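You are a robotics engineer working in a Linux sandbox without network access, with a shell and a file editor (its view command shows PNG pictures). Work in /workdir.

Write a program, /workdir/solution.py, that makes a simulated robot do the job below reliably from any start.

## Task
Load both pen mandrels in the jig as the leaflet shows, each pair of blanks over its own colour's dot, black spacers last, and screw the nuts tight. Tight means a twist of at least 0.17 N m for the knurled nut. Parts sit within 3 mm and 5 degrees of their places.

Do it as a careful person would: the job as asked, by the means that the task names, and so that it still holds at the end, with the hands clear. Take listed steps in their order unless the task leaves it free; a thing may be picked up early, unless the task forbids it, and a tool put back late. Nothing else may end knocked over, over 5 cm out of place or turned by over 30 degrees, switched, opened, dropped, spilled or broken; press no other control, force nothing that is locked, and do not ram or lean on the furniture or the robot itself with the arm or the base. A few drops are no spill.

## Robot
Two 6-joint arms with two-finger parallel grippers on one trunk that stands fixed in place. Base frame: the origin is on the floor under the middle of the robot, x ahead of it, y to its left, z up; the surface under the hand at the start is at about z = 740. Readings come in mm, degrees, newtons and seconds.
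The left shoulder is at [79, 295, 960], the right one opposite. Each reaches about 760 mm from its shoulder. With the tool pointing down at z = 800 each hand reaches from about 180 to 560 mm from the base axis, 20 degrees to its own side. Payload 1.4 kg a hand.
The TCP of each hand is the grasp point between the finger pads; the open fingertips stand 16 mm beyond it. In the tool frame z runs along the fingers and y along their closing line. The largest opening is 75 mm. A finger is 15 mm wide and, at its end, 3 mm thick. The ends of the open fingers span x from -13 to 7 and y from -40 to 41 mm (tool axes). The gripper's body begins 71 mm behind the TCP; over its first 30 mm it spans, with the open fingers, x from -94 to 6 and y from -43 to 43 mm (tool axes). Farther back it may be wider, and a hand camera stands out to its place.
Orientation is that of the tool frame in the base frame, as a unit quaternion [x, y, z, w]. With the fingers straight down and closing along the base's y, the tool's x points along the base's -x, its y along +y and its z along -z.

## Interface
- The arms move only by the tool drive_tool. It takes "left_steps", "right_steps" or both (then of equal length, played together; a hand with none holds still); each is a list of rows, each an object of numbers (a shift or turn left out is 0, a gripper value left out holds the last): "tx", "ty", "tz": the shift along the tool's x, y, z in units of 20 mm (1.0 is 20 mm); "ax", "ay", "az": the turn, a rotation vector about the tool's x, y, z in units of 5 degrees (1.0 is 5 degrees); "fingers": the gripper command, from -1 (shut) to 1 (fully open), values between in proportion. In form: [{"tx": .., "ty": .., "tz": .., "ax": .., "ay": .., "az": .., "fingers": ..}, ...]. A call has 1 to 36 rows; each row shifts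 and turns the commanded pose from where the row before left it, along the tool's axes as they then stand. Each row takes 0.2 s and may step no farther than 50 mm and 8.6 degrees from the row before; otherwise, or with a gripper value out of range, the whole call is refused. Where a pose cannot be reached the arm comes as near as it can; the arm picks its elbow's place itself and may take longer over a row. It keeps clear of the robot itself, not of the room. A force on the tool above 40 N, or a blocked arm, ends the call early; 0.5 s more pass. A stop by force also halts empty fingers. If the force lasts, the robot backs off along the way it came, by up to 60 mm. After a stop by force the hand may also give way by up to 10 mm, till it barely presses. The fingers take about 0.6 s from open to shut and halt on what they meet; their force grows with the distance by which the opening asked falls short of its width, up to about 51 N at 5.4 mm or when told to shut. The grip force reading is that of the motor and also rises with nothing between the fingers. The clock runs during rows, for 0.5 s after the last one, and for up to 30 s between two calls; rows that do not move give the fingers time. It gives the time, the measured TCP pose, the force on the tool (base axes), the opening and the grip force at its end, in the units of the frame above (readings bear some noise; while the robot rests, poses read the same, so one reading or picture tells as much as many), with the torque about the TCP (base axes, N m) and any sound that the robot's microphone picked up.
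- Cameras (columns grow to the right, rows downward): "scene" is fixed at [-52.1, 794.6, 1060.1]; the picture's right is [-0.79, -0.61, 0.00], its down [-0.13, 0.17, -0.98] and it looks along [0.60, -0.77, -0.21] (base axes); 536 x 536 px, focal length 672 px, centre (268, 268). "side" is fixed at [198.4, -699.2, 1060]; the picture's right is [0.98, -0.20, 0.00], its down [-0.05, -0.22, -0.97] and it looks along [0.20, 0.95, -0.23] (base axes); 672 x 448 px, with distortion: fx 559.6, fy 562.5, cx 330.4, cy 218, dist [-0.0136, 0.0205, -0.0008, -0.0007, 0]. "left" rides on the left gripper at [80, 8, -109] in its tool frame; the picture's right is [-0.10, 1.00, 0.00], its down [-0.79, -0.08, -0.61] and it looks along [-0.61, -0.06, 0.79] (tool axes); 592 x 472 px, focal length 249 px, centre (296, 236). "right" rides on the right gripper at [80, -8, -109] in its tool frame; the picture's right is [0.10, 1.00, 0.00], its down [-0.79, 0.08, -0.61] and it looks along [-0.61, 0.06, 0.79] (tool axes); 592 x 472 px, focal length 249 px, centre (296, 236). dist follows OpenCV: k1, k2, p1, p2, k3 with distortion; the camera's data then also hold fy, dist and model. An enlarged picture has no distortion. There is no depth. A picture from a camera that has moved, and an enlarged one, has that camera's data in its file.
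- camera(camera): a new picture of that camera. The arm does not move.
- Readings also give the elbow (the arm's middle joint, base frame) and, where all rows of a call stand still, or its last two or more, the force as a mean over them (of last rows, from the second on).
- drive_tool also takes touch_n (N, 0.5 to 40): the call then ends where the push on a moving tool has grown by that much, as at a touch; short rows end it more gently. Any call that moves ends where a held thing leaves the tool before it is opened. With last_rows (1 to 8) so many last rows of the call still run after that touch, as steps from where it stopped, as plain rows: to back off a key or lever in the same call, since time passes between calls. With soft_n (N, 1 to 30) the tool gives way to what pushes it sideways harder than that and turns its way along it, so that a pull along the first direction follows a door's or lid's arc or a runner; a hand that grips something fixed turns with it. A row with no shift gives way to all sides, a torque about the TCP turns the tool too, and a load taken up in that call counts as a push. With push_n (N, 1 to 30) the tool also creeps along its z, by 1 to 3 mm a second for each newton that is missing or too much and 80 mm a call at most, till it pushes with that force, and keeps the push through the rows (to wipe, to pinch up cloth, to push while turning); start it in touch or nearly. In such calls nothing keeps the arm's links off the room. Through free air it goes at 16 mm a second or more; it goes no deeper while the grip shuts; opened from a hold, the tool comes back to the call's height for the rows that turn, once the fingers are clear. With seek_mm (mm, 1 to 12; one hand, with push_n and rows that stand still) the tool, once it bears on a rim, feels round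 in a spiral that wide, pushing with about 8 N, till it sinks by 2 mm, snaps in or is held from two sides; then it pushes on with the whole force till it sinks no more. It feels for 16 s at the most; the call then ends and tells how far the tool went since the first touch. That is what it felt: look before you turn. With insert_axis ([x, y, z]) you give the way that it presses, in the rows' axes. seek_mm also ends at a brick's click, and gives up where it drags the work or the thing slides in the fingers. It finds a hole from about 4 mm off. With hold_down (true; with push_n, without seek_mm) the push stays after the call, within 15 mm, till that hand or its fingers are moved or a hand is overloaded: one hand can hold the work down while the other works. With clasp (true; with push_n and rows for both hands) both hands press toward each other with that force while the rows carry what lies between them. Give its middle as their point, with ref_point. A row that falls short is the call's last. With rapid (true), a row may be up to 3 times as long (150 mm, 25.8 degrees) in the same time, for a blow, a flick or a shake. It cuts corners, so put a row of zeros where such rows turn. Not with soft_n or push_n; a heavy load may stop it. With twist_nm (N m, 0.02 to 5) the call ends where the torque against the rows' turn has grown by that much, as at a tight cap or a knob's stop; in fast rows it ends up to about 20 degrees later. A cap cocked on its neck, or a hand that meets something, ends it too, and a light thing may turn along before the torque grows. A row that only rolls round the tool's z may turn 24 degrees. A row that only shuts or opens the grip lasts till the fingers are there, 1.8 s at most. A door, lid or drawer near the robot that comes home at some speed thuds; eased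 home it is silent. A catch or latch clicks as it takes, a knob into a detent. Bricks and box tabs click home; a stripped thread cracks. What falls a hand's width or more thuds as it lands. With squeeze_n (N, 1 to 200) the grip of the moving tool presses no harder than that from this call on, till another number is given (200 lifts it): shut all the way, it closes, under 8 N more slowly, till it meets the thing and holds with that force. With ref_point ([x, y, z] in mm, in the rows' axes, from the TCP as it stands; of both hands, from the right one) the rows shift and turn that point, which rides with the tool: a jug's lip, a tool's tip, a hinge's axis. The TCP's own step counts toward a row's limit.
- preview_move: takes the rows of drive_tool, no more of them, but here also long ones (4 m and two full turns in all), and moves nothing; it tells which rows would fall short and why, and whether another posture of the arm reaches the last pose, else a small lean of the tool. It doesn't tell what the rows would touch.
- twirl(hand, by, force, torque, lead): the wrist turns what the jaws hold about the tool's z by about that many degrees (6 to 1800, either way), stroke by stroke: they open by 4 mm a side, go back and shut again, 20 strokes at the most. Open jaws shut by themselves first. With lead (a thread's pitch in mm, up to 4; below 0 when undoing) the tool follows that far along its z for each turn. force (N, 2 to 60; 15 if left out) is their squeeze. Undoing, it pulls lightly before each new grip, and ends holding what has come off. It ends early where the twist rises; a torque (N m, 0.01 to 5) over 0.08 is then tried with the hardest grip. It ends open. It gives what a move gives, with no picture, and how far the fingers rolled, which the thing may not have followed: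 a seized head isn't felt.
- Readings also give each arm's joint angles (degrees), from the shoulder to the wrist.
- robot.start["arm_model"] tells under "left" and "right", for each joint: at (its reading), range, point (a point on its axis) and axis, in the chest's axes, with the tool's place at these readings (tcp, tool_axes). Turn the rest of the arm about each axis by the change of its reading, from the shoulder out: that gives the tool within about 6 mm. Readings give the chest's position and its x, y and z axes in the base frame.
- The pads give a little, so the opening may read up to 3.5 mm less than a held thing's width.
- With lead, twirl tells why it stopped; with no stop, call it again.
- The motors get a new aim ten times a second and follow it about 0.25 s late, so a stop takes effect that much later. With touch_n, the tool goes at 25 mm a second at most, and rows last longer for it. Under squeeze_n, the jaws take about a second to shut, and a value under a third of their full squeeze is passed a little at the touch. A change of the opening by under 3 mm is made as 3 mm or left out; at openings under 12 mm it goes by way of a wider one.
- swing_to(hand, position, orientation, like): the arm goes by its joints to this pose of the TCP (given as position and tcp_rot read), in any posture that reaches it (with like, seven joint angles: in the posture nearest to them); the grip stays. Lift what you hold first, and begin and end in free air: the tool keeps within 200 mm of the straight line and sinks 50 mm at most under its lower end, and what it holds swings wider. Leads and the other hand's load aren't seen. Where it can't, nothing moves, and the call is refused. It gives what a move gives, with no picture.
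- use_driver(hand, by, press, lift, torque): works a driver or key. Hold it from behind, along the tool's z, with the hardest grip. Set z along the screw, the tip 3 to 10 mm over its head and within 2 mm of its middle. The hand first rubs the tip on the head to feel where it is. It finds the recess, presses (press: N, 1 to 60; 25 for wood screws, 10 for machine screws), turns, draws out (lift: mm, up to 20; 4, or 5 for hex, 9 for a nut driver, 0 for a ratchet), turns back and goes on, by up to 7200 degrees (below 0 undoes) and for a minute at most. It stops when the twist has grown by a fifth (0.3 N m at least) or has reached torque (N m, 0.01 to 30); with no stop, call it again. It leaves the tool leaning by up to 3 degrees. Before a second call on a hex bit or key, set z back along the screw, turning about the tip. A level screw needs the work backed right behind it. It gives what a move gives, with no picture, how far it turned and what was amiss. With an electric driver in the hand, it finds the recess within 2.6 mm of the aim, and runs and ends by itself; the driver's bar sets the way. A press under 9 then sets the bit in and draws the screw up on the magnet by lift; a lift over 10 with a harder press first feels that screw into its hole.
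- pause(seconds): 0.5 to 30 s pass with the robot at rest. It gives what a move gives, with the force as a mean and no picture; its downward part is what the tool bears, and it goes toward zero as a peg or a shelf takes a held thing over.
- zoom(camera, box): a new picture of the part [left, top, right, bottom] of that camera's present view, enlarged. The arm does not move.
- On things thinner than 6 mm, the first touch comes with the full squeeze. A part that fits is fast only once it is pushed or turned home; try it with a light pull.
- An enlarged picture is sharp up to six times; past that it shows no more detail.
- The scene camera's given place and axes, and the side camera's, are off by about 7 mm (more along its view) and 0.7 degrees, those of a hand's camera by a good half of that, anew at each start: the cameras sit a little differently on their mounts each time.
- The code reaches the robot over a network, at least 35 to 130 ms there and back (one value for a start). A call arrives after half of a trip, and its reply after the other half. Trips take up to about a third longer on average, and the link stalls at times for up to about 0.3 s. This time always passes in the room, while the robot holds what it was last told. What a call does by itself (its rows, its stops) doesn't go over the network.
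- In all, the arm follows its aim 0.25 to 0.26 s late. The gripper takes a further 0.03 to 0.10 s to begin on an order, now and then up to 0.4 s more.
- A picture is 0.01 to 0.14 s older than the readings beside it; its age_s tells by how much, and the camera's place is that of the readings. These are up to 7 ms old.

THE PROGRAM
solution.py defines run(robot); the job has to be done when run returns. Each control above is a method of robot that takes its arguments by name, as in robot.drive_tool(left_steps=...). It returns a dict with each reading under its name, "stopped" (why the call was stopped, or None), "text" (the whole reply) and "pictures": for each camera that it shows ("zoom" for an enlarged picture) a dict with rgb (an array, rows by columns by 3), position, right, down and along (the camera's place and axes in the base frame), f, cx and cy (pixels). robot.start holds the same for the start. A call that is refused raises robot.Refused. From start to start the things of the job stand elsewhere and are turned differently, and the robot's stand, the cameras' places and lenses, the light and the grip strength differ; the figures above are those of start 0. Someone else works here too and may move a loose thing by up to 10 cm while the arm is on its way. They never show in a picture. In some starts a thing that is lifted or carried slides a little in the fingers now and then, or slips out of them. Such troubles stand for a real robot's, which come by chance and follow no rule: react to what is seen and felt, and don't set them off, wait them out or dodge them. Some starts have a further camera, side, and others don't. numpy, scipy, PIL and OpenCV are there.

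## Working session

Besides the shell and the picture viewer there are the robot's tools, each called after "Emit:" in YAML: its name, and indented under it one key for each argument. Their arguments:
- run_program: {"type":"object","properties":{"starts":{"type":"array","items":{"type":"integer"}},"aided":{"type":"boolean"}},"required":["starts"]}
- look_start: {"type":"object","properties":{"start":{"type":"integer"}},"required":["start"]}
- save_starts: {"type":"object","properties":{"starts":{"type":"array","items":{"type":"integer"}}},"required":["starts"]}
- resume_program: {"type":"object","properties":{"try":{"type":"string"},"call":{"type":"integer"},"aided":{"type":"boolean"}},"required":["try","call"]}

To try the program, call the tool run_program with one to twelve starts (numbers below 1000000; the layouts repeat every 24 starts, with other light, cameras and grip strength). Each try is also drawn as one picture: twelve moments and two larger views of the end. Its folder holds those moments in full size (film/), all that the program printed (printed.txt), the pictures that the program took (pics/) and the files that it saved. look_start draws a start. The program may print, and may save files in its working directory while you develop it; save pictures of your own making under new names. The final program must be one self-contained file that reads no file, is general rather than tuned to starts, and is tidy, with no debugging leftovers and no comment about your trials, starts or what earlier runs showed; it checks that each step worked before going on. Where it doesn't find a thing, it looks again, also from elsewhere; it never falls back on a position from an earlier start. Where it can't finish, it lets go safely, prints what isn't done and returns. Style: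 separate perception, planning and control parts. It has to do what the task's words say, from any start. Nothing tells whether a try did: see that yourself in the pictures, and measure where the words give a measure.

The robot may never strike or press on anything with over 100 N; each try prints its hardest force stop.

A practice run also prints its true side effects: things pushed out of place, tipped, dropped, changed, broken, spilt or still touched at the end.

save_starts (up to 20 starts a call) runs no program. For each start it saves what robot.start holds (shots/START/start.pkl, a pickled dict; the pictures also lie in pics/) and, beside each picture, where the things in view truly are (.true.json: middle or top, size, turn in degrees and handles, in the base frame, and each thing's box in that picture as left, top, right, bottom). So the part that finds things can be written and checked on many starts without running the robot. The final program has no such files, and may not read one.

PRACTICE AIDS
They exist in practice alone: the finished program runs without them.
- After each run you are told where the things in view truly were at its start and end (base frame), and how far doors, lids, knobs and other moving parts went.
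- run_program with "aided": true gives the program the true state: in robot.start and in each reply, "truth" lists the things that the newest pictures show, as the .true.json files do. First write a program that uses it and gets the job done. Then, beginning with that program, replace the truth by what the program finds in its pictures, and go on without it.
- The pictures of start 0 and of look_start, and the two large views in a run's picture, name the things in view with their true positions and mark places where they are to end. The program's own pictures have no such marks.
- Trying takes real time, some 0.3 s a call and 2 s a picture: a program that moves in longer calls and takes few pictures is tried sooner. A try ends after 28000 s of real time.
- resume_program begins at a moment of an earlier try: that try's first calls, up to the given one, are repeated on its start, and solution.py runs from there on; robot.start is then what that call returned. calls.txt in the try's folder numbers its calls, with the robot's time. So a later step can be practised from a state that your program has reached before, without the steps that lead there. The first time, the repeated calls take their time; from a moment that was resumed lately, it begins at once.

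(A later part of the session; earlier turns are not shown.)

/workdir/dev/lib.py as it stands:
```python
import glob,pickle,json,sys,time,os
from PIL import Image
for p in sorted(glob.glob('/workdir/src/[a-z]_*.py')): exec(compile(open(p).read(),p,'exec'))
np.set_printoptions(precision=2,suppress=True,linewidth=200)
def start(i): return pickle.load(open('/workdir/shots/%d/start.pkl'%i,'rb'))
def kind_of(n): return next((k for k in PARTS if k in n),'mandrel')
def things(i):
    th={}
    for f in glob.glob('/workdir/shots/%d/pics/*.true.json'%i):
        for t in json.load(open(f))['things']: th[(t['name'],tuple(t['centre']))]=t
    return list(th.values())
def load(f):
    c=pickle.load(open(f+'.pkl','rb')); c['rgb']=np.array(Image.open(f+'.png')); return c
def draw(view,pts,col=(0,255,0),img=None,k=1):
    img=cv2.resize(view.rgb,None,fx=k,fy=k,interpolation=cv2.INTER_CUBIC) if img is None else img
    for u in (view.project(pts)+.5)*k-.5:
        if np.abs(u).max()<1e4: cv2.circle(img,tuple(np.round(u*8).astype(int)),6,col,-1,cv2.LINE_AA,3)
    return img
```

```bash
cd /workdir; sed -n '/call 6[0-9][0-9] /,$p' runs/060_start109/detail.txt | cut -c1-240 | tail -60; wc -l src/*
```

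```text
   !2 deliver thread_part engage look call 690 see 304 gap [18.7, 32.8]
Setback: the mandrel is not seen where it should be.
   load [-0.1  0.1 -0. ] [0.5 0.4 0. ] 0.82
  > purple [291. 239.] l tilt 4 lean 0 askew 0 az 270.0 0.0 cost 3.7 [270. 120.] call 701 see 306 t 1138
   pick [ 2.97 -0.3   1.11]
   load [-0.6  0.1 -0.6] [ 0.9  0.2 -0. ] 0.90
   load [-0.2 -0.1  0.6] [-0.4 -0.6 -0. ] 0.91
  > purple [270. 121.] l tilt 57 lean 0.0 askew 0.0 az 180.0 0.0 cost 9.3 purple call 719 see 311 t 1167
   pick [2.62 0.03 1.49]
   load [-0.3  0.4  1. ] [-0.1 -0.3  0.1] 0.93
Trying again: the mandrel is not seen where it should be.
   load [ 0.2  0.  -0. ] [ 0.  -0.1  0. ] 0.94
Trying again: the mandrel is not seen where it should be.
   load [ 0.2 -0.  -0.1] [-0.  -0.2 -0.1] 0.93
   engage -0.4 [-0.35 -0.38 -5.22] [-1.   0.5 -0.6  0.8 -7.8  3.5 -1.  -0.2  2.1]
   apart 0.0
   lowered 92 of 94 [-0.6  0.3 -0.6]
   seated 0.69 [-16.65   6.05   7.27] yaw -1
   !3 deliver thread_part see_seated call 792 see 332 gap [32.7, 32.8]
Setback: the purple is not seen on the rod.
   seated 0.78 [-20.36  -8.91   9.86] yaw 6
   review 32 [('yellow', array([444.,  -9., 923.]), False, 94, 0.89)] ['purple']
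   !4 review review call 944 see 531 gap [44.7, 32.8]
The job is not done: a thing is not found again (purple).
The purple side still lacks: blank, steel, spacer, nut.
The yellow side still lacks: steel, spacer, nut.
calls 948 setbacks 4 t 1615 real 1092 [4, 5] [False, False]
   221 src/a_base.py
   839 src/b_perception.py
   214 src/c_calibration.py
   783 src/d_planning.py
   278 src/e_control.py
   184 src/f_survey.py
   553 src/g_skills.py
   148 src/h_job.py
  3220 total
```

View /workdir/runs/060_start109/setback3.png

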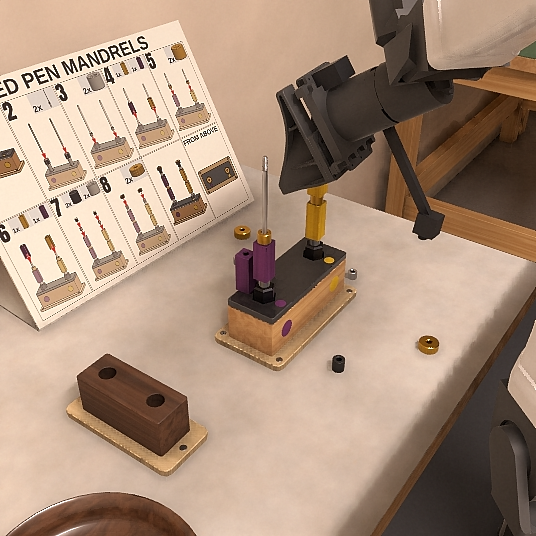

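```bash
cd /workdir; cat src/g_skills*
```

```text
# ======================================================================================
# Skills
# ======================================================================================

LOOSE_SQUEEZE, GENTLE_SQUEEZE, USUAL_SQUEEZE, FULL_SQUEEZE = 1, 10, 22, 200
SQUEEZE = {"mandrel": FULL_SQUEEZE, "nut": 30}
SNUG, TIGHT = 0.13, 0.28                                 # N m; the job asks for 0.17 at least
NUT_GAP = 46.0
CARRIED = TABLE + JIG_HEIGHT + 14                        # the height of a carried mandrel's lower end
HIGHEST_HOLD = 148.0                                     # on a mandrel; from higher, its hexagon is out of sight
HANGING_HOLD = 172.0                                     # from here up, its tip clears the palm of an upright hand
READY = 7.0                                              # over the tip, which a held part then leaves in sight


def tip_of(stack, bare=MANDREL - 40):
    """A mandrel with the piece to aim by: its tip, or the spacer right under it."""
    if stack.needs == "nut":
        low = stack.filled - HEIGHTS["spacer"]
        return replace(stack.bodies[0], feature=partial(raised_contour, kind="spacer", low=low), pivot=low + 8)
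    return replace(stack.bodies[0], feature=partial(tip_contour, bare=max(bare, stack.filled + 2)), pivot=MANDREL - 6)


class Worker:
    """What one arm can do with the parts."""

    def __init__(self, arm, world):
        self.arm, self.world = arm, world
        self.gripped = None                              # the load as the fingers closed on it

    # ---- Looking

    def look(self, body, radius, turning=(0, 0, 0), farther=0.03, least=0.55, held=False):
        """A close look at a body that lies within radius mm of where it is thought to be."""
        arm = self.arm
        view = arm.close_view(contour(body, arm.frame.eye)[0], radius)
        screens = [other for other in self.world.of_kind("mandrel", *PARTS) if level_distance(other.at, body.at) > 14
                   and level_distance(other.at, view.eye) < level_distance(body.at, view.eye)]
        for screen in screens + [arm.held] if arm.load and not held else screens:
            for hull in hulls_of(screen):
                view.hide(hull)
        found = locate(body, view, radius, turning, farther, 1.5 * (held and body.height > 30))
        if body.kind == "mandrel" and body.lying:        # its rod looks the same all along
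            found = found.moved(found.axes[:, 2] * ((body.middle - found.middle) @ found.axes[:, 2]))
        if found.score < least:
            raise Unseen(f"the {body.kind} is not seen where it should be")
        return Fix(found, unit(found.middle - view.eye), 1.0 if body.kind in PARTS or body.feature else 2.0)

    def holds(self):
        load = self.arm.load
        return load is not None and self.arm.gap > min(width_of(load), load.height) - 4

    @property
    def held_at(self):
        """How far from its lower end the mandrel is held."""
        return self.arm.load.local(ROD_PINCH)[2]

    def find_held_mandrel(self, sunk):
        """Look for the mandrel where it was, then wherever it may have slid, swung and rolled to."""
        arm, hangs = self.arm, self.held_at > HANGING_HOLD
        held = collar_of(arm.held, SOCKET_DEPTH + 2) if sunk and not hangs else shank_of(arm.held)
        pinch = carried(arm.pose, arm.load.point([[0, 0, self.held_at]]) * [1, 0, 1])[0]
        view = arm.close_view(pinch - np.outer([100, 225] if hangs else [20, 105], held.axes[:, 2]), 40 if hangs else 22)
        search = partial(find_pinched, held, pinch, arm.pose[:3, 1], view)
        found = search(self.held_at + evenly(3, 1.5), evenly(1.5, 1.5), evenly(8, 8))
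        if found.score < 0.72:
            holds, swings = (np.arange(165, 237, 5), evenly(21, 1.2)) if hangs else (np.arange(85, 170, 2.5), evenly(24, 3))
            other = search(holds, swings, np.arange(-30, 30, 7.5))
            if other.score > found.score + 0.03 + sunk * np.linalg.norm(other.axes[:, 2] - held.axes[:, 2]):
                found = other
        if found.score > 0.5:
            return found
        if not hangs and shows_bare_rod(held, pinch, view):
            raise Slid("the mandrel has slid through the fingers")
        raise Unseen("the mandrel is not seen in the hand")

    def find_held_part(self, turning):
        """Look for the part where it was, then where it may have slid or swung to."""
        held, pads = self.arm.held, self.arm.pose[:3, 1]
        axis, clear = held.axes[:, 2], 0.48 if held.kind == "steel" else 0.58
        fixes = [self.look(held, 6, turning * axis, farther=0.0, least=0.0, held=True)]
        for swing in (0, 18):
            if fixes[-1].body.score > clear:
                break
            rough = self.look(held.moved(-5 * UP), 15, swing * pads, least=0.0, held=True).body
            fixes.append(self.look(rough, 4, swing / 4 * pads, farther=0.0, least=0.0, held=True))
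            fixes[-1].body.score -= 0.08 * bool(swing)
        fix = max(fixes, key=lambda each: each.body.score)
        if fix.body.score < 0.33:
            raise Unseen(f"the {held.kind} is not seen in the hand")
        found, gripped = fix.body, self.gripped.posed(self.arm.pose @ self.gripped.pose)
        if found.axes[:, 2] @ gripped.axes[:, 2] < 0.998:
            return found
        expected = gripped.moved(axis * ((found.at - gripped.at) @ axis))   # unless it has swung, the grip tells its distance too
        blend = combined([Fix(expected, fix.sight, 0.5), fix], 0.5)
        return found.moved(fix.sight * ((blend.middle - found.middle) @ fix.sight))

    def look_at_load(self, turning=0.0, sunk=False):
        """Correct where the held thing sits between the fingers."""
        arm = self.arm
        if not self.holds():
            raise Trouble(f"the {arm.load.kind} is not in the hand")
        found = self.find_held_mandrel(sunk) if arm.load.kind == "mandrel" else self.find_held_part(turning)
        print("   load", (found.at - arm.held.at).round(1), turn_of(found.axes @ arm.held.axes.T).round(1), "%.2f" % found.score)
        arm.load = found.posed(np.linalg.inv(arm.pose) @ found.pose)

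    def watch_mandrel(self):
        """A mandrel that slides stays between the fingers, so only a look tells."""
        before = self.held_at
        try:
            self.look_at_load()
        except Slid:
            raise
        except Unseen:
            return
        if self.held_at > min(before + 8, HIGHEST_HOLD):
            raise Slid("the mandrel has slid in the fingers")

    def carry(self, pose):
        """Take the held thing through free air, to this pose of the tool."""
        self.arm.travel(self.arm.reach(pose), self.watch_mandrel if self.arm.load.kind == "mandrel" else None)

    def holding(self, pose):
        """The tool's pose that puts the held thing at this one."""
        return pose @ np.linalg.inv(self.arm.load.pose)

    # ---- Taking

    def close_on(self, body, grip):
        """Shut the fingers, which pull the body into line with their pads."""
        arm = self.arm
        arm.shut(SQUEEZE.get(body.kind, USUAL_SQUEEZE))
        least, most = [body.height if grip.endwise else width_of(body, askew) for askew in (0, 45 * bool(grip.askew))]
        if not least - 4 < arm.gap < most + 2.5:
            raise Trouble(f"the fingers did not close on the {body.kind} as they should")
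        arm.load = load = body.posed(np.linalg.inv(arm.pose) @ body.pose)
        if not grip.endwise:
            pinch = load.point([0, 0, grip.height])
            axes = turned(np.degrees(np.cross(load.axes[:, 2], unit(load.axes[:, 2] * [1, 0, 1])))) @ load.axes
            askew = wrap(bearing(axes[1]), 90) * (body.kind in BLANKS and not grip.askew)
            arm.load = replace(load, at=pinch * [1, 0, 1] - grip.height * axes[:, 2], axes=axes @ yawed(askew))
        self.gripped = arm.load

    def lift(self, part, grip, height):
        """Raise a part just gripped; if it has slid in the fingers, set it back."""
        arm = self.arm
        arm.straight(shifted(arm.pose, height * UP))
        self.look_at_load(45 * bool(grip.askew))
        if arm.load.local(grip.pinch)[2] > part.height + 1.5:
            arm.straight(shifted(arm.pose, min(part.middle[2] - arm.held.middle[2], 0) * UP), step=7)
            arm.open(arm.gap + 2 * JAW_ROOM)
            self.world.bodies.append(part)
            arm.back_off()
            raise Retry(f"the {part.kind} slid in the fingers")

    def raise_mandrel(self):
        """Lift the held mandrel over rack and jig."""
        arm = self.arm
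        for _ in range(3):
            arm.straight(shifted(arm.pose, max(CARRIED - arm.held.at[2], 0) * UP))
            self.look_at_load()
            if self.held_at > HIGHEST_HOLD:
                break
            if arm.held.at[2] > CARRIED - 8:
                return
        raise Slid("the mandrel has slid too far in the fingers")

    def hang_mandrel(self, *way):
        """Ease the grip, go this way and stand the hand up, so that the mandrel swings to hang under it."""
        arm, yaw, held_at = self.arm, self.arm.held.yaw, max(self.held_at, HANGING_HOLD + 1)
        arm.shut(LOOSE_SQUEEZE)
        arm.straight(*way, hanging_pose(arm, (arm.pose, *way)[-1]))
        arm.shut(FULL_SQUEEZE)
        plumb = pose_of(carried(arm.pose, np.array([ROD_PINCH]))[0] - held_at * UP, yawed(yaw))
        arm.load = arm.load.posed(np.linalg.inv(arm.pose) @ plumb)

    def come_from_the_side(self, mandrel, grip, azimuth):
        """Put the open fingers round a standing mandrel; returns it as it was seen."""
        arm, tool = self.arm, grip.tool(azimuth)
        arm.open(30)
        arm.travel(arm.reach(shifted(mandrel.pose @ tool, -STAND_OFF * forward(mandrel.pose @ tool))))
        fixes = [self.look(collar_of(mandrel), 12, 30 * UP)]
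        if abs(wrap(fixes[0].body.yaw - mandrel.yaw)) > 12:
            mandrel.at, mandrel.axes = fixes[0].body.at, fixes[0].body.axes
            raise Retry("the mandrel is turned")
        arm.straight(fixes[0].body.pose @ tool)
        found = combined(fixes + [self.look(fixes[0].body, 5, 3 * UP)])
        arm.settle(found.pose @ tool, 1.0, 2.5)
        return found

    def come_from_above(self, part, grip, azimuth):
        """Put the open fingers round a thing on the table; returns it as it was seen."""
        arm, tool, hover = self.arm, grip.tool(azimuth), hover_height(part, grip) * UP
        turning = UP * (10 if part.lying else 4 * (part.kind in BLANKS))
        if part.kind == "mandrel":
            part = rod_of(part, grip.height)
        arm.open(grip.opening(part))
        arm.travel(arm.reach(shifted(part.pose @ tool, hover)))
        least = 0.3 if part.lying and part.kind == "steel" else 0.55   # its flank mirrors the table
        fixes = [self.look(part, 12, turning, least=least)]
        found = combined([Fix(part, UP, 0.0), *fixes], 3.0)
        arm.settle(shifted(found.pose @ tool, hover), 2.0, 6.0, 2.0)
        low = 8 if self.world.by_a_foot(found) else 5
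        arm.straight(arm.above(found.pose @ tool, low), step=7)
        for _ in range(3):
            with suppress(Trouble):                      # from this low, a neighbour may hide it
                fixes.append(self.look(found, 5, farther=0.0, least=min(least, 0.45)))
                found = combined(fixes)
            ready = arm.above(found.pose @ tool, low)
            if np.hypot(*arm.miss(ready)[:2]) < 1.5:
                break
            arm.settle(ready, 1.1, 2.5, 1.5)
        for _ in range(2):
            arm.nod(0.5 - arm.miss(found.pose @ tool)[2])
            if arm.miss(found.pose @ tool)[2] > -2.5:
                break
        print("   pick", arm.miss(found.pose @ tool)[:3])
        return found

    def draw_out(self, part, goal):
        """Where the foot of the jig or the rack is in the fingers' way, slide off it and drag the part along."""
        arm, way = self.arm, way_out(self.arm, self.world, part)
        arm.straight(shifted(goal, 7 * way), step=2.5)
        arm.shut(GENTLE_SQUEEZE)
        arm.straight(shifted(goal, 32 * way + UP), step=4)

    def take(self, body, grip, azimuth):
        arm, standing_mandrel = self.arm, body.kind == "mandrel" and not body.lying
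        found = (self.come_from_the_side if standing_mandrel else self.come_from_above)(body, grip, azimuth)
        body.at, body.axes = found.at, found.axes
        goal = found.pose @ grip.tool(azimuth)
        if self.world.by_a_foot(body) and np.linalg.norm(arm.miss(goal)[:3] / [5, 5, 3.5]) > 1:
            self.draw_out(body, goal)
            raise Trouble(f"the {body.kind} had to be drawn into the open")
        if np.linalg.norm(arm.miss(goal)[:3]) > 6:
            raise Retry(f"the fingers do not get round the {body.kind}")
        self.close_on(found, grip)
        self.world.bodies.remove(body)
        if standing_mandrel:
            self.raise_mandrel()
        elif body.kind == "mandrel":
            self.hang_mandrel(*shifted(raised(arm.chain, arm.pose, body, grip.height), 6 * UP))
        elif body.lying:
            arm.straight(shifted(arm.pose, (hover_height(body, grip) + 10) * UP))
        else:
            self.lift(body, grip, hover_height(body, grip) + 10)

    # ---- Fitting

    def upright_at(self, place, azimuth):
        """The pose of the held thing, upright at a place, with the fingers pointing along azimuth."""
        own = np.linalg.inv(self.arm.load.pose)
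        return pose_of(place, yawed(azimuth - bearing(forward(own))))

    def bring(self, pose, step=6.0):
        """Move the held thing straight to a pose; returns how far above it the thing stays."""
        self.arm.straight(self.holding(pose), step=step)
        return self.arm.held.at[2] - pose[2, 3]

    def retreat(self):
        self.arm.straight(shifted(self.arm.pose, -STAND_OFF * forward(self.arm.pose)))

    def let_go(self):
        self.arm.open(width_of(self.arm.load) + 2 * JAW_ROOM + 2)
        self.retreat()

    def resting_at(self, place, grip, azimuth):
        """The tool's pose that rests the held part at a place; where the hand can't get so low, the part leans."""
        if place.lying:
            return place.pose @ grip.tool(azimuth)
        azimuth += place.yaw + grip.askew
        tool = self.holding(self.upright_at(np.zeros(3), azimuth))
        lean = max(np.degrees(np.arccos(-tool[2, 2])) - steepest(place), 0)
        return pose_of(place.at + PARTS[place.kind][0] * np.sin(np.radians(lean)) * UP, turned(lean * heading(azimuth + 90))) @ tool

    def put_down(self, place, grip, azimuth):
        """Leave the held part on the table, as place shows it; returns it as it should now stand."""
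        arm, hover = self.arm, (place.height - grip.height + 27) * UP
        self.carry(shifted(self.resting_at(place, grip, azimuth), hover))
        with suppress(Unseen):                           # the table stops it in any case
            self.look_at_load()
        goal = self.resting_at(place, grip, azimuth)
        arm.straight(arm.above(goal, 6), step=7)
        arm.nod((1.5 if place.lying else 3) - arm.miss(goal)[2])
        part = Body(place.kind, np.r_[arm.held.at[:2], place.at[2]], yawed(arm.held.yaw))
        arm.open(grip.opening(part))
        arm.straight(shifted(arm.pose, hover), step=7)
        return part

    def see_standing(self, part):
        found = self.look(part, 9, 6 * UP * (part.kind in BLANKS)).body
        self.world.bodies.append(replace(found, at=np.r_[found.at[:2], part.at[2]]))

    def enter(self, mouth):
        """Feel the held mandrel's taper into a hole."""
        arm = self.arm
        self.carry(self.holding(shifted(mouth, 14 * UP)))
        for offset in feeling_round(2.5):
            self.look_at_load()
            arm.settle(self.holding(shifted(mouth, offset + 3 * UP)), 0.8, 3.0, point=arm.load.at)
            if self.bring(shifted(mouth, offset - 22 * UP)) < 6.5:
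                return
            self.bring(shifted(mouth, offset + 4 * UP))
        raise Trouble("the mandrel does not enter its hole")

    def stand_on_table(self):
        """Stand the held mandrel on a free spot."""
        arm = self.arm
        arm.straight(shifted(arm.pose, max(CARRIED - arm.held.at[2], 0) * UP))
        pose = parking_pose(arm, self.world)
        if pose is None:
            raise Barred("there is no place to stand the mandrel on")
        arm.travel(arm.reach(self.holding(shifted(pose, (CARRIED - TABLE) * UP))))
        self.bring(shifted(pose, 12 * UP))
        with suppress(Unseen):
            self.look_at_load()
        arm.settle(self.holding(shifted(pose, 8 * UP)), 4.0, 4.0, point=arm.load.at, tries=5)
        for depth in range(0, 70, 6):
            left = self.bring(shifted(pose, -depth * UP)) + depth
            print("   lower", depth, "%.1f" % left, arm.held.at.round(1), arm.held.axes[:, 2])
            if left > 5:
                break
        return Body("mandrel", arm.held.at * [1, 1, 0] + TABLE * UP, yawed(arm.held.yaw))

    def set_mandrel_aside(self):
        """Let go of a mandrel where it stands safely, so that it can be gripped anew."""
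        arm, hole = self.arm, None
        try:
            self.look_at_load(sunk=True)
            if arm.held.at[2] < TABLE + RACK_HEIGHT - 15 and self.held_at < HANGING_HOLD:
                hole = hole_under(self.world, arm.held.at)
        except Slid:                                     # it may reach down to the table
            longest = np.clip(arm.pose[2, 3] - TABLE, self.held_at, MANDREL)
            arm.load = arm.load.moved((self.held_at - longest) * arm.load.axes[:, 2])
            hole = hole_under(self.world, arm.pose[:3, 3])
            if hole is None:
                arm.straight(shifted(arm.pose, (CARRIED - TABLE) * UP))
                self.hang_mandrel()
                self.look_at_load()
        except Unseen:
            pass
        self.world.bodies.append(self.stand_on_table() if hole is None else Body("mandrel", hole, yawed(arm.held.yaw)))
        arm.open(FULL_GAP / 2)
        self.retreat()

    def find_socket(self, stack, tool):
        """Place a socket by looking past the held mandrel on both sides."""
        socket, fixes = Body("socket", stack.socket, self.world.jig.axes), []
        for pose in outlooks(self.arm, self.world, tool, socket.at):
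            self.carry(pose)
            fixes.append(self.look(socket, 9))
        if not fixes:
            raise Barred("there is no place from which to see the socket")
        return combined(fixes)

    def drops_home(self, mandrel):
        """Loosen the grip, in which a mandrel jams easily, and turn it till its hexagon falls into the socket."""
        arm, found = self.arm, self.arm.held
        for twist in (0, 7, -14, 21, -28):
            if twist:
                arm.shut(USUAL_SQUEEZE)
                arm.straight(swung(arm.pose, mandrel.at, twist), step=4)
            arm.open(2 * ROD_RADIUS + 2 * JAW_ROOM + 2)
            with suppress(Unseen):
                found = self.look(collar_of(mandrel, SOCKET_DEPTH + 2), 14, 30 * UP, least=0.45).body
            print("   stand", twist, (found.point(COLLAR_TOP * UP) - mandrel.point(COLLAR_TOP * UP)).round(1), "%.2f" % found.score)
            if found.at[2] - mandrel.at[2] < SOCKET_DEPTH / 2:
                return True
        mandrel.at, mandrel.axes = mandrel.at + SOCKET_DEPTH * UP, yawed(found.yaw)
        return False

    def insert_mandrel(self, stack, azimuth):
        arm, jig = self.arm, self.world.jig
        axes = self.upright_at(stack.socket, azimuth)[:3, :3]
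        axes = yawed(wrap(jig.yaw - bearing(axes[:, 0]), 60)) @ axes
        socket = self.find_socket(stack, self.holding(pose_of(stack.socket + 18 * UP, axes)))
        self.enter(pose_of(socket.at, axes))
        mandrel = Body("mandrel", socket.at - (SHANK + SOCKET_DEPTH) * UP, jig.axes)
        self.bring(pose_of(mandrel.at, axes))
        self.look_at_load(sunk=True)
        if np.linalg.norm((arm.held.point(SHANK * UP) - mandrel.point(SHANK * UP)) / [14, 14, 2 * SOCKET_DEPTH]) > 1:
            raise Trouble("the mandrel is not in its socket")
        self.world.bodies.append(mandrel)
        if not self.drops_home(mandrel):
            raise Retry("the mandrel stands too high in its socket")
        stack.bodies.append(mandrel)
        self.retreat()

    def aim_at_tip(self, stack, azimuth, offset, fixes):
        """Hold the part over the rod, from where a nod puts it on the tip."""
        arm = self.arm
        for attempt in range(8):
            tip = combined(fixes)
            ready = arm.above(self.holding(self.upright_at(tip.top + offset, azimuth)), READY)
            miss = arm.miss(ready, arm.load.at)
            if attempt == 0:
                arm.straight(ready)
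                self.look_at_load()
            elif np.hypot(*miss[:2]) < 0.7 + 0.05 * attempt and abs(miss[2]) < 2.5:
                break
            else:
                arm.settle(ready, 0.55, 2.0, 2.0, point=arm.load.at, tries=8)
            fixes.append(self.look(tip, 5, least=0.25))
        stack.shift(tip.top - stack.bodies[0].top)

    def engage(self, stack, azimuth):
        """Put the held part's bore over the rod's tip; a part that meets the tip slides ahead on it."""
        arm = self.arm
        self.carry(self.holding(self.upright_at(stack.bodies[0].top + 26 * UP, azimuth)))
        for ahead in (-0.4, -0.4, 1.4, -2.2, 3.2, -4.0):
            fixes = [self.look(tip_of(stack), 8, least=0.25)]
            self.aim_at_tip(stack, azimuth, ahead * heading(azimuth), fixes)
            top = stack.bodies[0].top
            arm.nod(arm.held.at[2] - top[2] + 9)
            print("   engage", ahead, arm.held.at - top, np.array([(f.body.top - top) @ f.sight for f in fixes]).round(1))
            if top[2] - arm.held.at[2] > 4.5 and level_distance(top, arm.held.at) < 5:
                return
            arm.nod(-16)
        raise Trouble(f"the {arm.load.kind} does not go onto the rod")

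    def see_seated(self, stack, part):
        """Enter a part in its stack once it is seen to sit there."""
        arm, pose, blank = self.arm, self.arm.pose, part.kind in BLANKS
        for aside in (0, 25, -25):
            with suppress(Trouble):
                if aside:
                    arm.travel(arm.reach(shifted(pose, aside * pose[:3, 1] + 20 * UP - 10 * forward(pose))))
                found = self.look(part, 7, 45 * UP * blank, least=0.65 if blank else 0.42).body
                print("   seated %.2f" % found.score, found.at - part.at, "yaw %.0f" % wrap(found.yaw - self.world.jig.yaw, 90))
                if part.kind == "nut":
                    stack.threaded = found.at[2] > stack.thread_start[2] - 3
                    part.at = stack.thread_start if stack.threaded else stack.seat(part)
                if abs(part.at[2] - found.at[2]) < 5:
                    stack.bodies.append(part)
                    return self.world.bodies.append(part)
        raise Unseen(f"the {part.kind} is not seen on the rod")

    def look_on_rod(self, stack, kind, grip, azimuth):
        """A part that was lost at the rod may have slid down it."""
        part = Body(kind, np.zeros(3), yawed(azimuth * (kind in BLANKS)))
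        part.at = stack.thread_start if kind == "nut" else stack.seat(part)
        tool = pose_of(part.at, np.eye(3)) @ grip.tool(azimuth)
        rise = max(stack.entry(part)[2] - part.at[2] - 80, 0)
        self.arm.travel(self.arm.reach(shifted(tool, rise * UP - STAND_OFF * forward(tool))))
        with suppress(Unseen):
            self.see_seated(stack, part)

    def thread_part(self, stack, azimuth):
        """Lead the held part down the rod as far as the hand can go, and let it slide home."""
        arm = self.arm
        self.engage(stack, azimuth)
        top, seat = stack.bodies[0].top, stack.seat(arm.load)
        start, part = self.holding(self.upright_at(top, azimuth)), arm.load.posed(self.upright_at(seat, azimuth))
        depth = free_depth(arm, start, top[2] - seat[2] - 2, self.world)
        arm.straight(shifted(start, -min(depth, part.height + THREAD + 4) * UP))
        apart = 0.0
        with suppress(Unseen):
            apart = level_distance(self.look(tip_of(stack, MANDREL), 12, least=0.4).body.top, arm.held.top)
        print("   apart %.1f" % apart)
        if apart > 6.5:
            arm.straight(shifted(start, 2 * READY * UP))
            raise Trouble(f"the {part.kind} went past the rod")
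        with suppress(Stopped):
            arm.straight(shifted(start, -depth * UP))
        print("   lowered", "%.0f of %.0f" % (depth, top[2] - seat[2]), arm.miss(shifted(start, -depth * UP))[:3].round(1))
        self.let_go()
        self.see_seated(stack, part)

    # ---- The nut

    def start_nut(self, stack, azimuth):
        """Slide the nut down to where the thread takes it, and give it its first turn."""
        arm = self.arm
        self.engage(stack, azimuth)
        seat = stack.thread_start
        start = self.holding(self.upright_at(seat - UP, azimuth))
        with suppress(Stopped):
            arm.nod(arm.held.at[2] - seat[2] + 3)
            arm.swing(start, seat, 0, max(free_turn(arm, start, seat, self.world.solids(stack.bodies)), -90), twist_nm=SNUG)
        arm.open(NUT_GAP)
        arm.swing(start, seat, -arm.miss(start)[5], 0, 8)
        self.retreat()
        self.see_seated(stack, Body("nut", seat))

    def wrench(self, start, centre):
        """Turn a snug nut in small steps; returns the greatest twist that two readings agreed on."""
        arm = self.arm
        arm.swing(start, centre, 0, -6, 3)
        idle = max(0.02, arm.twist)
        arm.shut(FULL_SQUEEZE)
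        twists = [0.0]
        for angle in np.arange(-6, -50, -2.0):
            arm.swing(start, centre, angle, angle - 2)
            twists.append(arm.twist - idle)
            if twists[-1] > TIGHT:
                arm.send([{}])
                twists[-1] = min(twists[-1], arm.twist - idle + 0.03)
            if twists[-1] > TIGHT or arm.gap < 2 * PARTS["nut"][0] - 4:
                break
        print("   wrench idle %.2f" % idle, np.array(twists))
        return max(twists)

    def come_to_nut(self, stack, tool):
        arm, nut = self.arm, stack.bodies[-1]
        arm.open(NUT_GAP)
        arm.travel(arm.reach(shifted(nut.pose @ tool, -STAND_OFF * forward(tool))))
        stack.shift(self.look(nut, 8, least=0.35).body.at - nut.at)
        arm.straight(nut.pose @ tool)

    def line_up(self, stack, tool, look=True):
        """Centre the open fingers on the nut; returns the tool's pose."""
        arm, nut = self.arm, stack.bodies[-1]
        if look:
            arm.resync()
            with suppress(Unseen):
                stack.shift((self.look(nut, 4, farther=0.0, least=0.35).body.at - nut.at) * [0.5, 0.5, 1])
        arm.settle(nut.pose @ tool, 1.8, 3.0, 2.0, tries=5)
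        return nut.pose @ tool

    def take_nut_off(self, stack, grip, azimuth):
        arm, tool = self.arm, grip.tool(azimuth)
        self.come_to_nut(stack, tool)
        self.line_up(stack, tool)
        self.close_on(stack.bodies[-1], grip)
        arm.straight(shifted(arm.pose, NUT_LIFT * UP), step=5)
        self.world.bodies.remove(stack.bodies.pop())
        self.look_at_load()

    def screw_down(self, stack, grip, azimuth):
        """Turn the nut stroke by stroke till it is snug, then wrench it tight."""
        arm, nut, tool = self.arm, stack.bodies[-1], grip.tool(azimuth)
        self.come_to_nut(stack, tool)
        sweep = partial(free_turn, arm, solids=self.world.solids(stack.bodies))
        twist = 0.0
        for stroke in range(12 + int(8 * 360 / max(-sweep(nut.pose @ tool, nut.at), 30))):
            start = self.line_up(stack, tool, twist > SNUG or stroke % 3 == 0)
            try:
                if twist >= SNUG:
                    twist = self.wrench(start, nut.at)
                else:
                    arm.shut(USUAL_SQUEEZE)
                    arm.swing(start, nut.at, 0, sweep(start, nut.at), twist_nm=SNUG)
            except Stopped:
                twist = SNUG
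            angle = -arm.miss(start)[5]
            print("   stroke", stroke, "%.0f" % angle, arm.gap, "%.2f" % twist, "over spacer %.1f" % (nut.at[2] - stack.bodies[-2].top[2]))
            nut.at = nut.at + angle / 360 * PITCH * UP
            arm.open(NUT_GAP)
            arm.swing(start, nut.at, angle, 0, 8)
            if twist > TIGHT:
                stack.tight = True
                return self.retreat()
        raise Trouble("the nut does not get tight")
```

```bash
cd /workdir; cat dev/x_full.py dev/ld.py dev/mont.py; grep -n -E '^  >|engage|apart|seated|lowered|stand|Trying|Setback' runs/060_start109/detail.txt | cut -c1-200 | tail -70
```

```text
VERBOSE[0]=0
_print=print
def print(*a,**k):
    with open('detail.txt','a') as f: _print(*a,file=f,**k)
    if str(a[0]).startswith(('calls','Traceback','The job','Both')) or 'Error' in str(a[0]): _print(*a,**k)
_take,_screw,_step,_review=Job.take,Worker.screw_down,Job.step,Survey.review
def take(s,T):
    r=T.arm.robot; print('  >',T.body.kind,T.body.at[:2].round(),T.arm.side[0],'tilt',T.grip.tilt,'lean',T.grip.lean,'askew',T.grip.askew,'az',T.taking,T.leaving,'cost %.1f'%T.cost,T.goal.at[:2] if isinstance(T.goal,Body) else T.goal and T.goal.colour,'call',r.n,'see',SEEN[0],'t %.0f'%r.t); _take(s,T)
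def screw_down(s,*a):
    r=s.arm.robot; print('  > screw',s.arm.side[0],a[1].tilt,a[2],'call',r.n,'see',SEEN[0],'t %.0f'%r.t); _screw(s,*a)
SETB=[0]
def step(s):
    try: _step(s)
    except (Trouble,Hopeless):
        SETB[0]+=1; r=s.arms[0].robot; print('   !%d'%SETB[0],' '.join(f.name for f in traceback.extract_tb(__import__('sys').exc_info()[2])[2:]),'call',r.n,'see',SEEN[0],'gap',[a.gap for a in s.arms]); snap(r,'setback%d'%SETB[0]); raise
NSHOT=[0]; _strays=Survey.strays
def strays(s,arm,shot,lost):
    NSHOT[0]+=1; r=_strays(s,arm,shot,lost); append(shot,'review%d.pkl'%SETB[0]); return r
Survey.strays=strays
def review(s,*a):
    NSHOT[0]=0
    try: _review(s,*a)
    finally:
        print('   review',NSHOT[0],[(b.kind,b.middle.round(),bool(b.lying),round(b.yaw),round(float(b.score),2)) for b in s.world.bodies[-1:]],s.world.missing())
Job.take,Worker.screw_down,Job.step,Survey.review=take,screw_down,step,review
_run=run
def run(robot):
    robot=Counter(robot); J=[]; init=Job.__init__; t=time.time()
    def keep(s,*a): J.append(s); init(s,*a)
    Job.__init__=keep
    try: _run(robot)
    except Exception: print(traceback.format_exc()[-900:])
    snap(robot,'end')
    dump(J[0],'job.pkl'); dump([l for l in LOG if l[0]!='see'],'log.pkl')
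    print('calls',robot.n,'setbacks',SETB[0],'t %.0f'%robot.t,'real %.0f'%(time.time()-t),[len(s.bodies) for s in J[0].world.stacks],[s.tight for s in J[0].world.stacks])
exec(open('/workdir/dev/lib.py').read()); _l=locate,find_pinched; exec(open('/workdir/dev/hooks.py').read()); locate,find_pinched=_l
def job(d): return undump('/workdir/runs/%s/job.pkl'%d)
import sys,glob
from PIL import Image, ImageDraw
cols=int(sys.argv[1]); w=int(sys.argv[2]); fs=sys.argv[3:]
ims=[Image.open(f).convert('RGB') for f in fs]
ims=[i.resize((w,round(i.size[1]*w/i.size[0])),Image.LANCZOS) for i in ims]
h=max(i.size[1] for i in ims); n=(len(ims)+cols-1)//cols
m=Image.new('RGB',(w*cols,h*n))
for k,i in enumerate(ims):
    ImageDraw.Draw(i).text((3,3),fs[k].split('/')[-1],fill=(0,255,0)); m.paste(i,((k%cols)*w,(k//cols)*h))
m.save('/tmp/a.png')
1:  > steel [404. -34.] r tilt 39 lean 0 askew 0.0 az 20.0 30.0 cost 10.7 [ 350. -140.] call 73 see 0 t 184
3:Setback: the steel is not seen where it should be.
5:  > steel [514.  16.] r tilt 39 lean 0 askew 0.0 az 100.0 30.0 cost 11.8 [ 350. -140.] call 129 see 139 t 287
9:  > mandrel [444. 298.] l tilt 62 lean 0.0 askew 0.0 az 10.0 310.0 cost 5.3 yellow call 155 see 145 t 346
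26:   stand 0 [ 0.7 -1.2  0.5] 0.83
27:  > mandrel [511. 298.] l tilt 62 lean 0.0 askew 0.0 az 20.0 320.0 cost 5.4 purple call 213 see 166 t 425
42:   stand 0 [ 1.6 -0.3  0. ] 0.77
43:  > steel [ 350. -138.] r tilt 45 lean 0.0 askew 0.0 az 100.0 40.0 cost 4.9 yellow call 266 see 185 t 488
47:   engage -0.4 [  0.53  -0.4  -13.03] [ 0.6 -0.1 -0.3  0.2 -0.2  0.2  0.1 -0. ]
48:   apart 0.9
49:   lowered 104 of 166 [ 0.4 -0.1  2. ]
50:   seated 0.68 [ 0.35 -0.22  0.04] yaw 30
51:  > steel [309. -53.] l tilt 45 lean 0.0 askew 0.0 az 310.0 330.0 cost 5.0 purple call 317 see 200 t 565
55:   engage -0.4 [ 0.92  0.8  -9.3 ] [-0.7 -0.1  0.3]
56:   apart 0.7
57:   lowered 110 of 166 [-0.3  0.4  1.4]
58:   seated 0.59 [-0.49 -0.13  0.09] yaw 20
59:  > yellow [416. 190.] r tilt 48 lean 0.0 askew 0.0 az 0.0 0.0 cost 7.1 yellow call 352 see 210 t 625
63:   engage -0.4 [ 0.35  0.96 -9.08] [-0.3  0.2]
64:   apart 0.7
65:   lowered 126 of 156 [-0.6 -0.1 -0.8]
66:   seated 0.81 [-0.06  0.42  0.02] yaw 5
67:  > purple [236. 116.] l tilt 37 lean 0.0 askew 0.0 az 180.0 0.0 cost 7.3 purple call 384 see 218 t 685
71:   engage -0.4 [-0.3  -1.02 -7.49] [ 3.   1.7 -2.6  3.3 -6.6 -1.  -3.3 -3.9  1.8]
72:   apart 1.6
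73:   lowered 110 of 156 [ 1.6  1.5 -0.5]
74:   seated 0.79 [-1.01  1.29  0.13] yaw 2
75:  > brass [362. -46.] l tilt 45 lean 0.0 askew 0.0 az 310.0 320.0 cost 4.9 yellow call 450 see 233 t 788
79:   engage -0.4 [ 1.49 -0.13 -8.3 ] [-0.  -0.1]
80:   apart 0.3
81:   lowered 100 of 106 [-1.5  1.  -1.8]
82:   seated 0.61 [ 0.51 -0.43 -0.58] yaw 10
83:  > brass [296.  46.] l tilt 45 lean 0.0 askew 0.0 az 310.0 330.0 cost 4.9 purple call 473 see 241 t 826
87:   engage -0.4 [ 0.73 -0.41 -8.19] [-0.1 -0.1  0. ]
88:   apart 0.4
89:   lowered 100 of 106 [-1.4  0.7 -0.6]
90:   seated 0.68 [ 0.8  -1.05 -0.92] yaw 20
91:  > yellow [471. 209.] l tilt 43 lean 0.0 askew 0.0 az 270.0 0.0 cost 7.4 yellow call 500 see 250 t 865
95:   engage -0.4 [ 0.61  0.03 -5.38] [ 1.2 -1.   0.6 -0.5]
96:   apart 0.0
97:   lowered 92 of 94 [-0.2  0.1 -1.1]
98:   seated 0.82 [ 2.1   1.11 -0.68] yaw 4
99:  > purple [292. 240.] l tilt 30 lean 0.0 askew 0.0 az 270.0 0.0 cost 7.7 purple call 542 see 261 t 929
103:   engage -0.4 [1.62 0.09 2.92] [-0.9 -0.9  1.9  2.6 -0.8]
105:   engage -0.4 [ 2.58 -0.3   2.99] [-0.4  5.7 -0.5  1.2 -1. ]
107:   engage 1.4 [ 4.51 -0.53  2.82] [-0.6  2.6 -0.9  3.9 -0.7 -1.9  1.5 -4.8]
109:   engage -2.2 [-1.99  0.87 -3.45] [-13.2 -11.8 -12.3  -5.3   6.2   3.3   0.   -3.8  -4.2]
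111:Trying again: the mandrel is not seen where it should be.
112:Trying again: the mandrel is not seen where it should be.
113:Trying again: the mandrel is not seen where it should be.
114:   !2 deliver thread_part engage look call 690 see 304 gap [18.7, 32.8]
115:Setback: the mandrel is not seen where it should be.
117:  > purple [291. 239.] l tilt 4 lean 0 askew 0 az 270.0 0.0 cost 3.7 [270. 120.] call 701 see 306 t 1138
121:  > purple [270. 121.] l tilt 57 lean 0.0 askew 0.0 az 180.0 0.0 cost 9.3 purple call 719 see 311 t 1167
124:Trying again: the mandrel is not seen where it should be.
126:Trying again: the mandrel is not seen where it should be.
128:   engage -0.4 [-0.35 -0.38 -5.22] [-1.   0.5 -0.6  0.8 -7.8  3.5 -1.  -0.2  2.1]
129:   apart 0.0
130:   lowered 92 of 94 [-0.6  0.3 -0.6]
131:   seated 0.69 [-16.65   6.05   7.27] yaw -1
132:   !3 deliver thread_part see_seated call 792 see 332 gap [32.7, 32.8]
133:Setback: the purple is not seen on the rod.
134:   seated 0.78 [-20.36  -8.91   9.86] yaw 6
```

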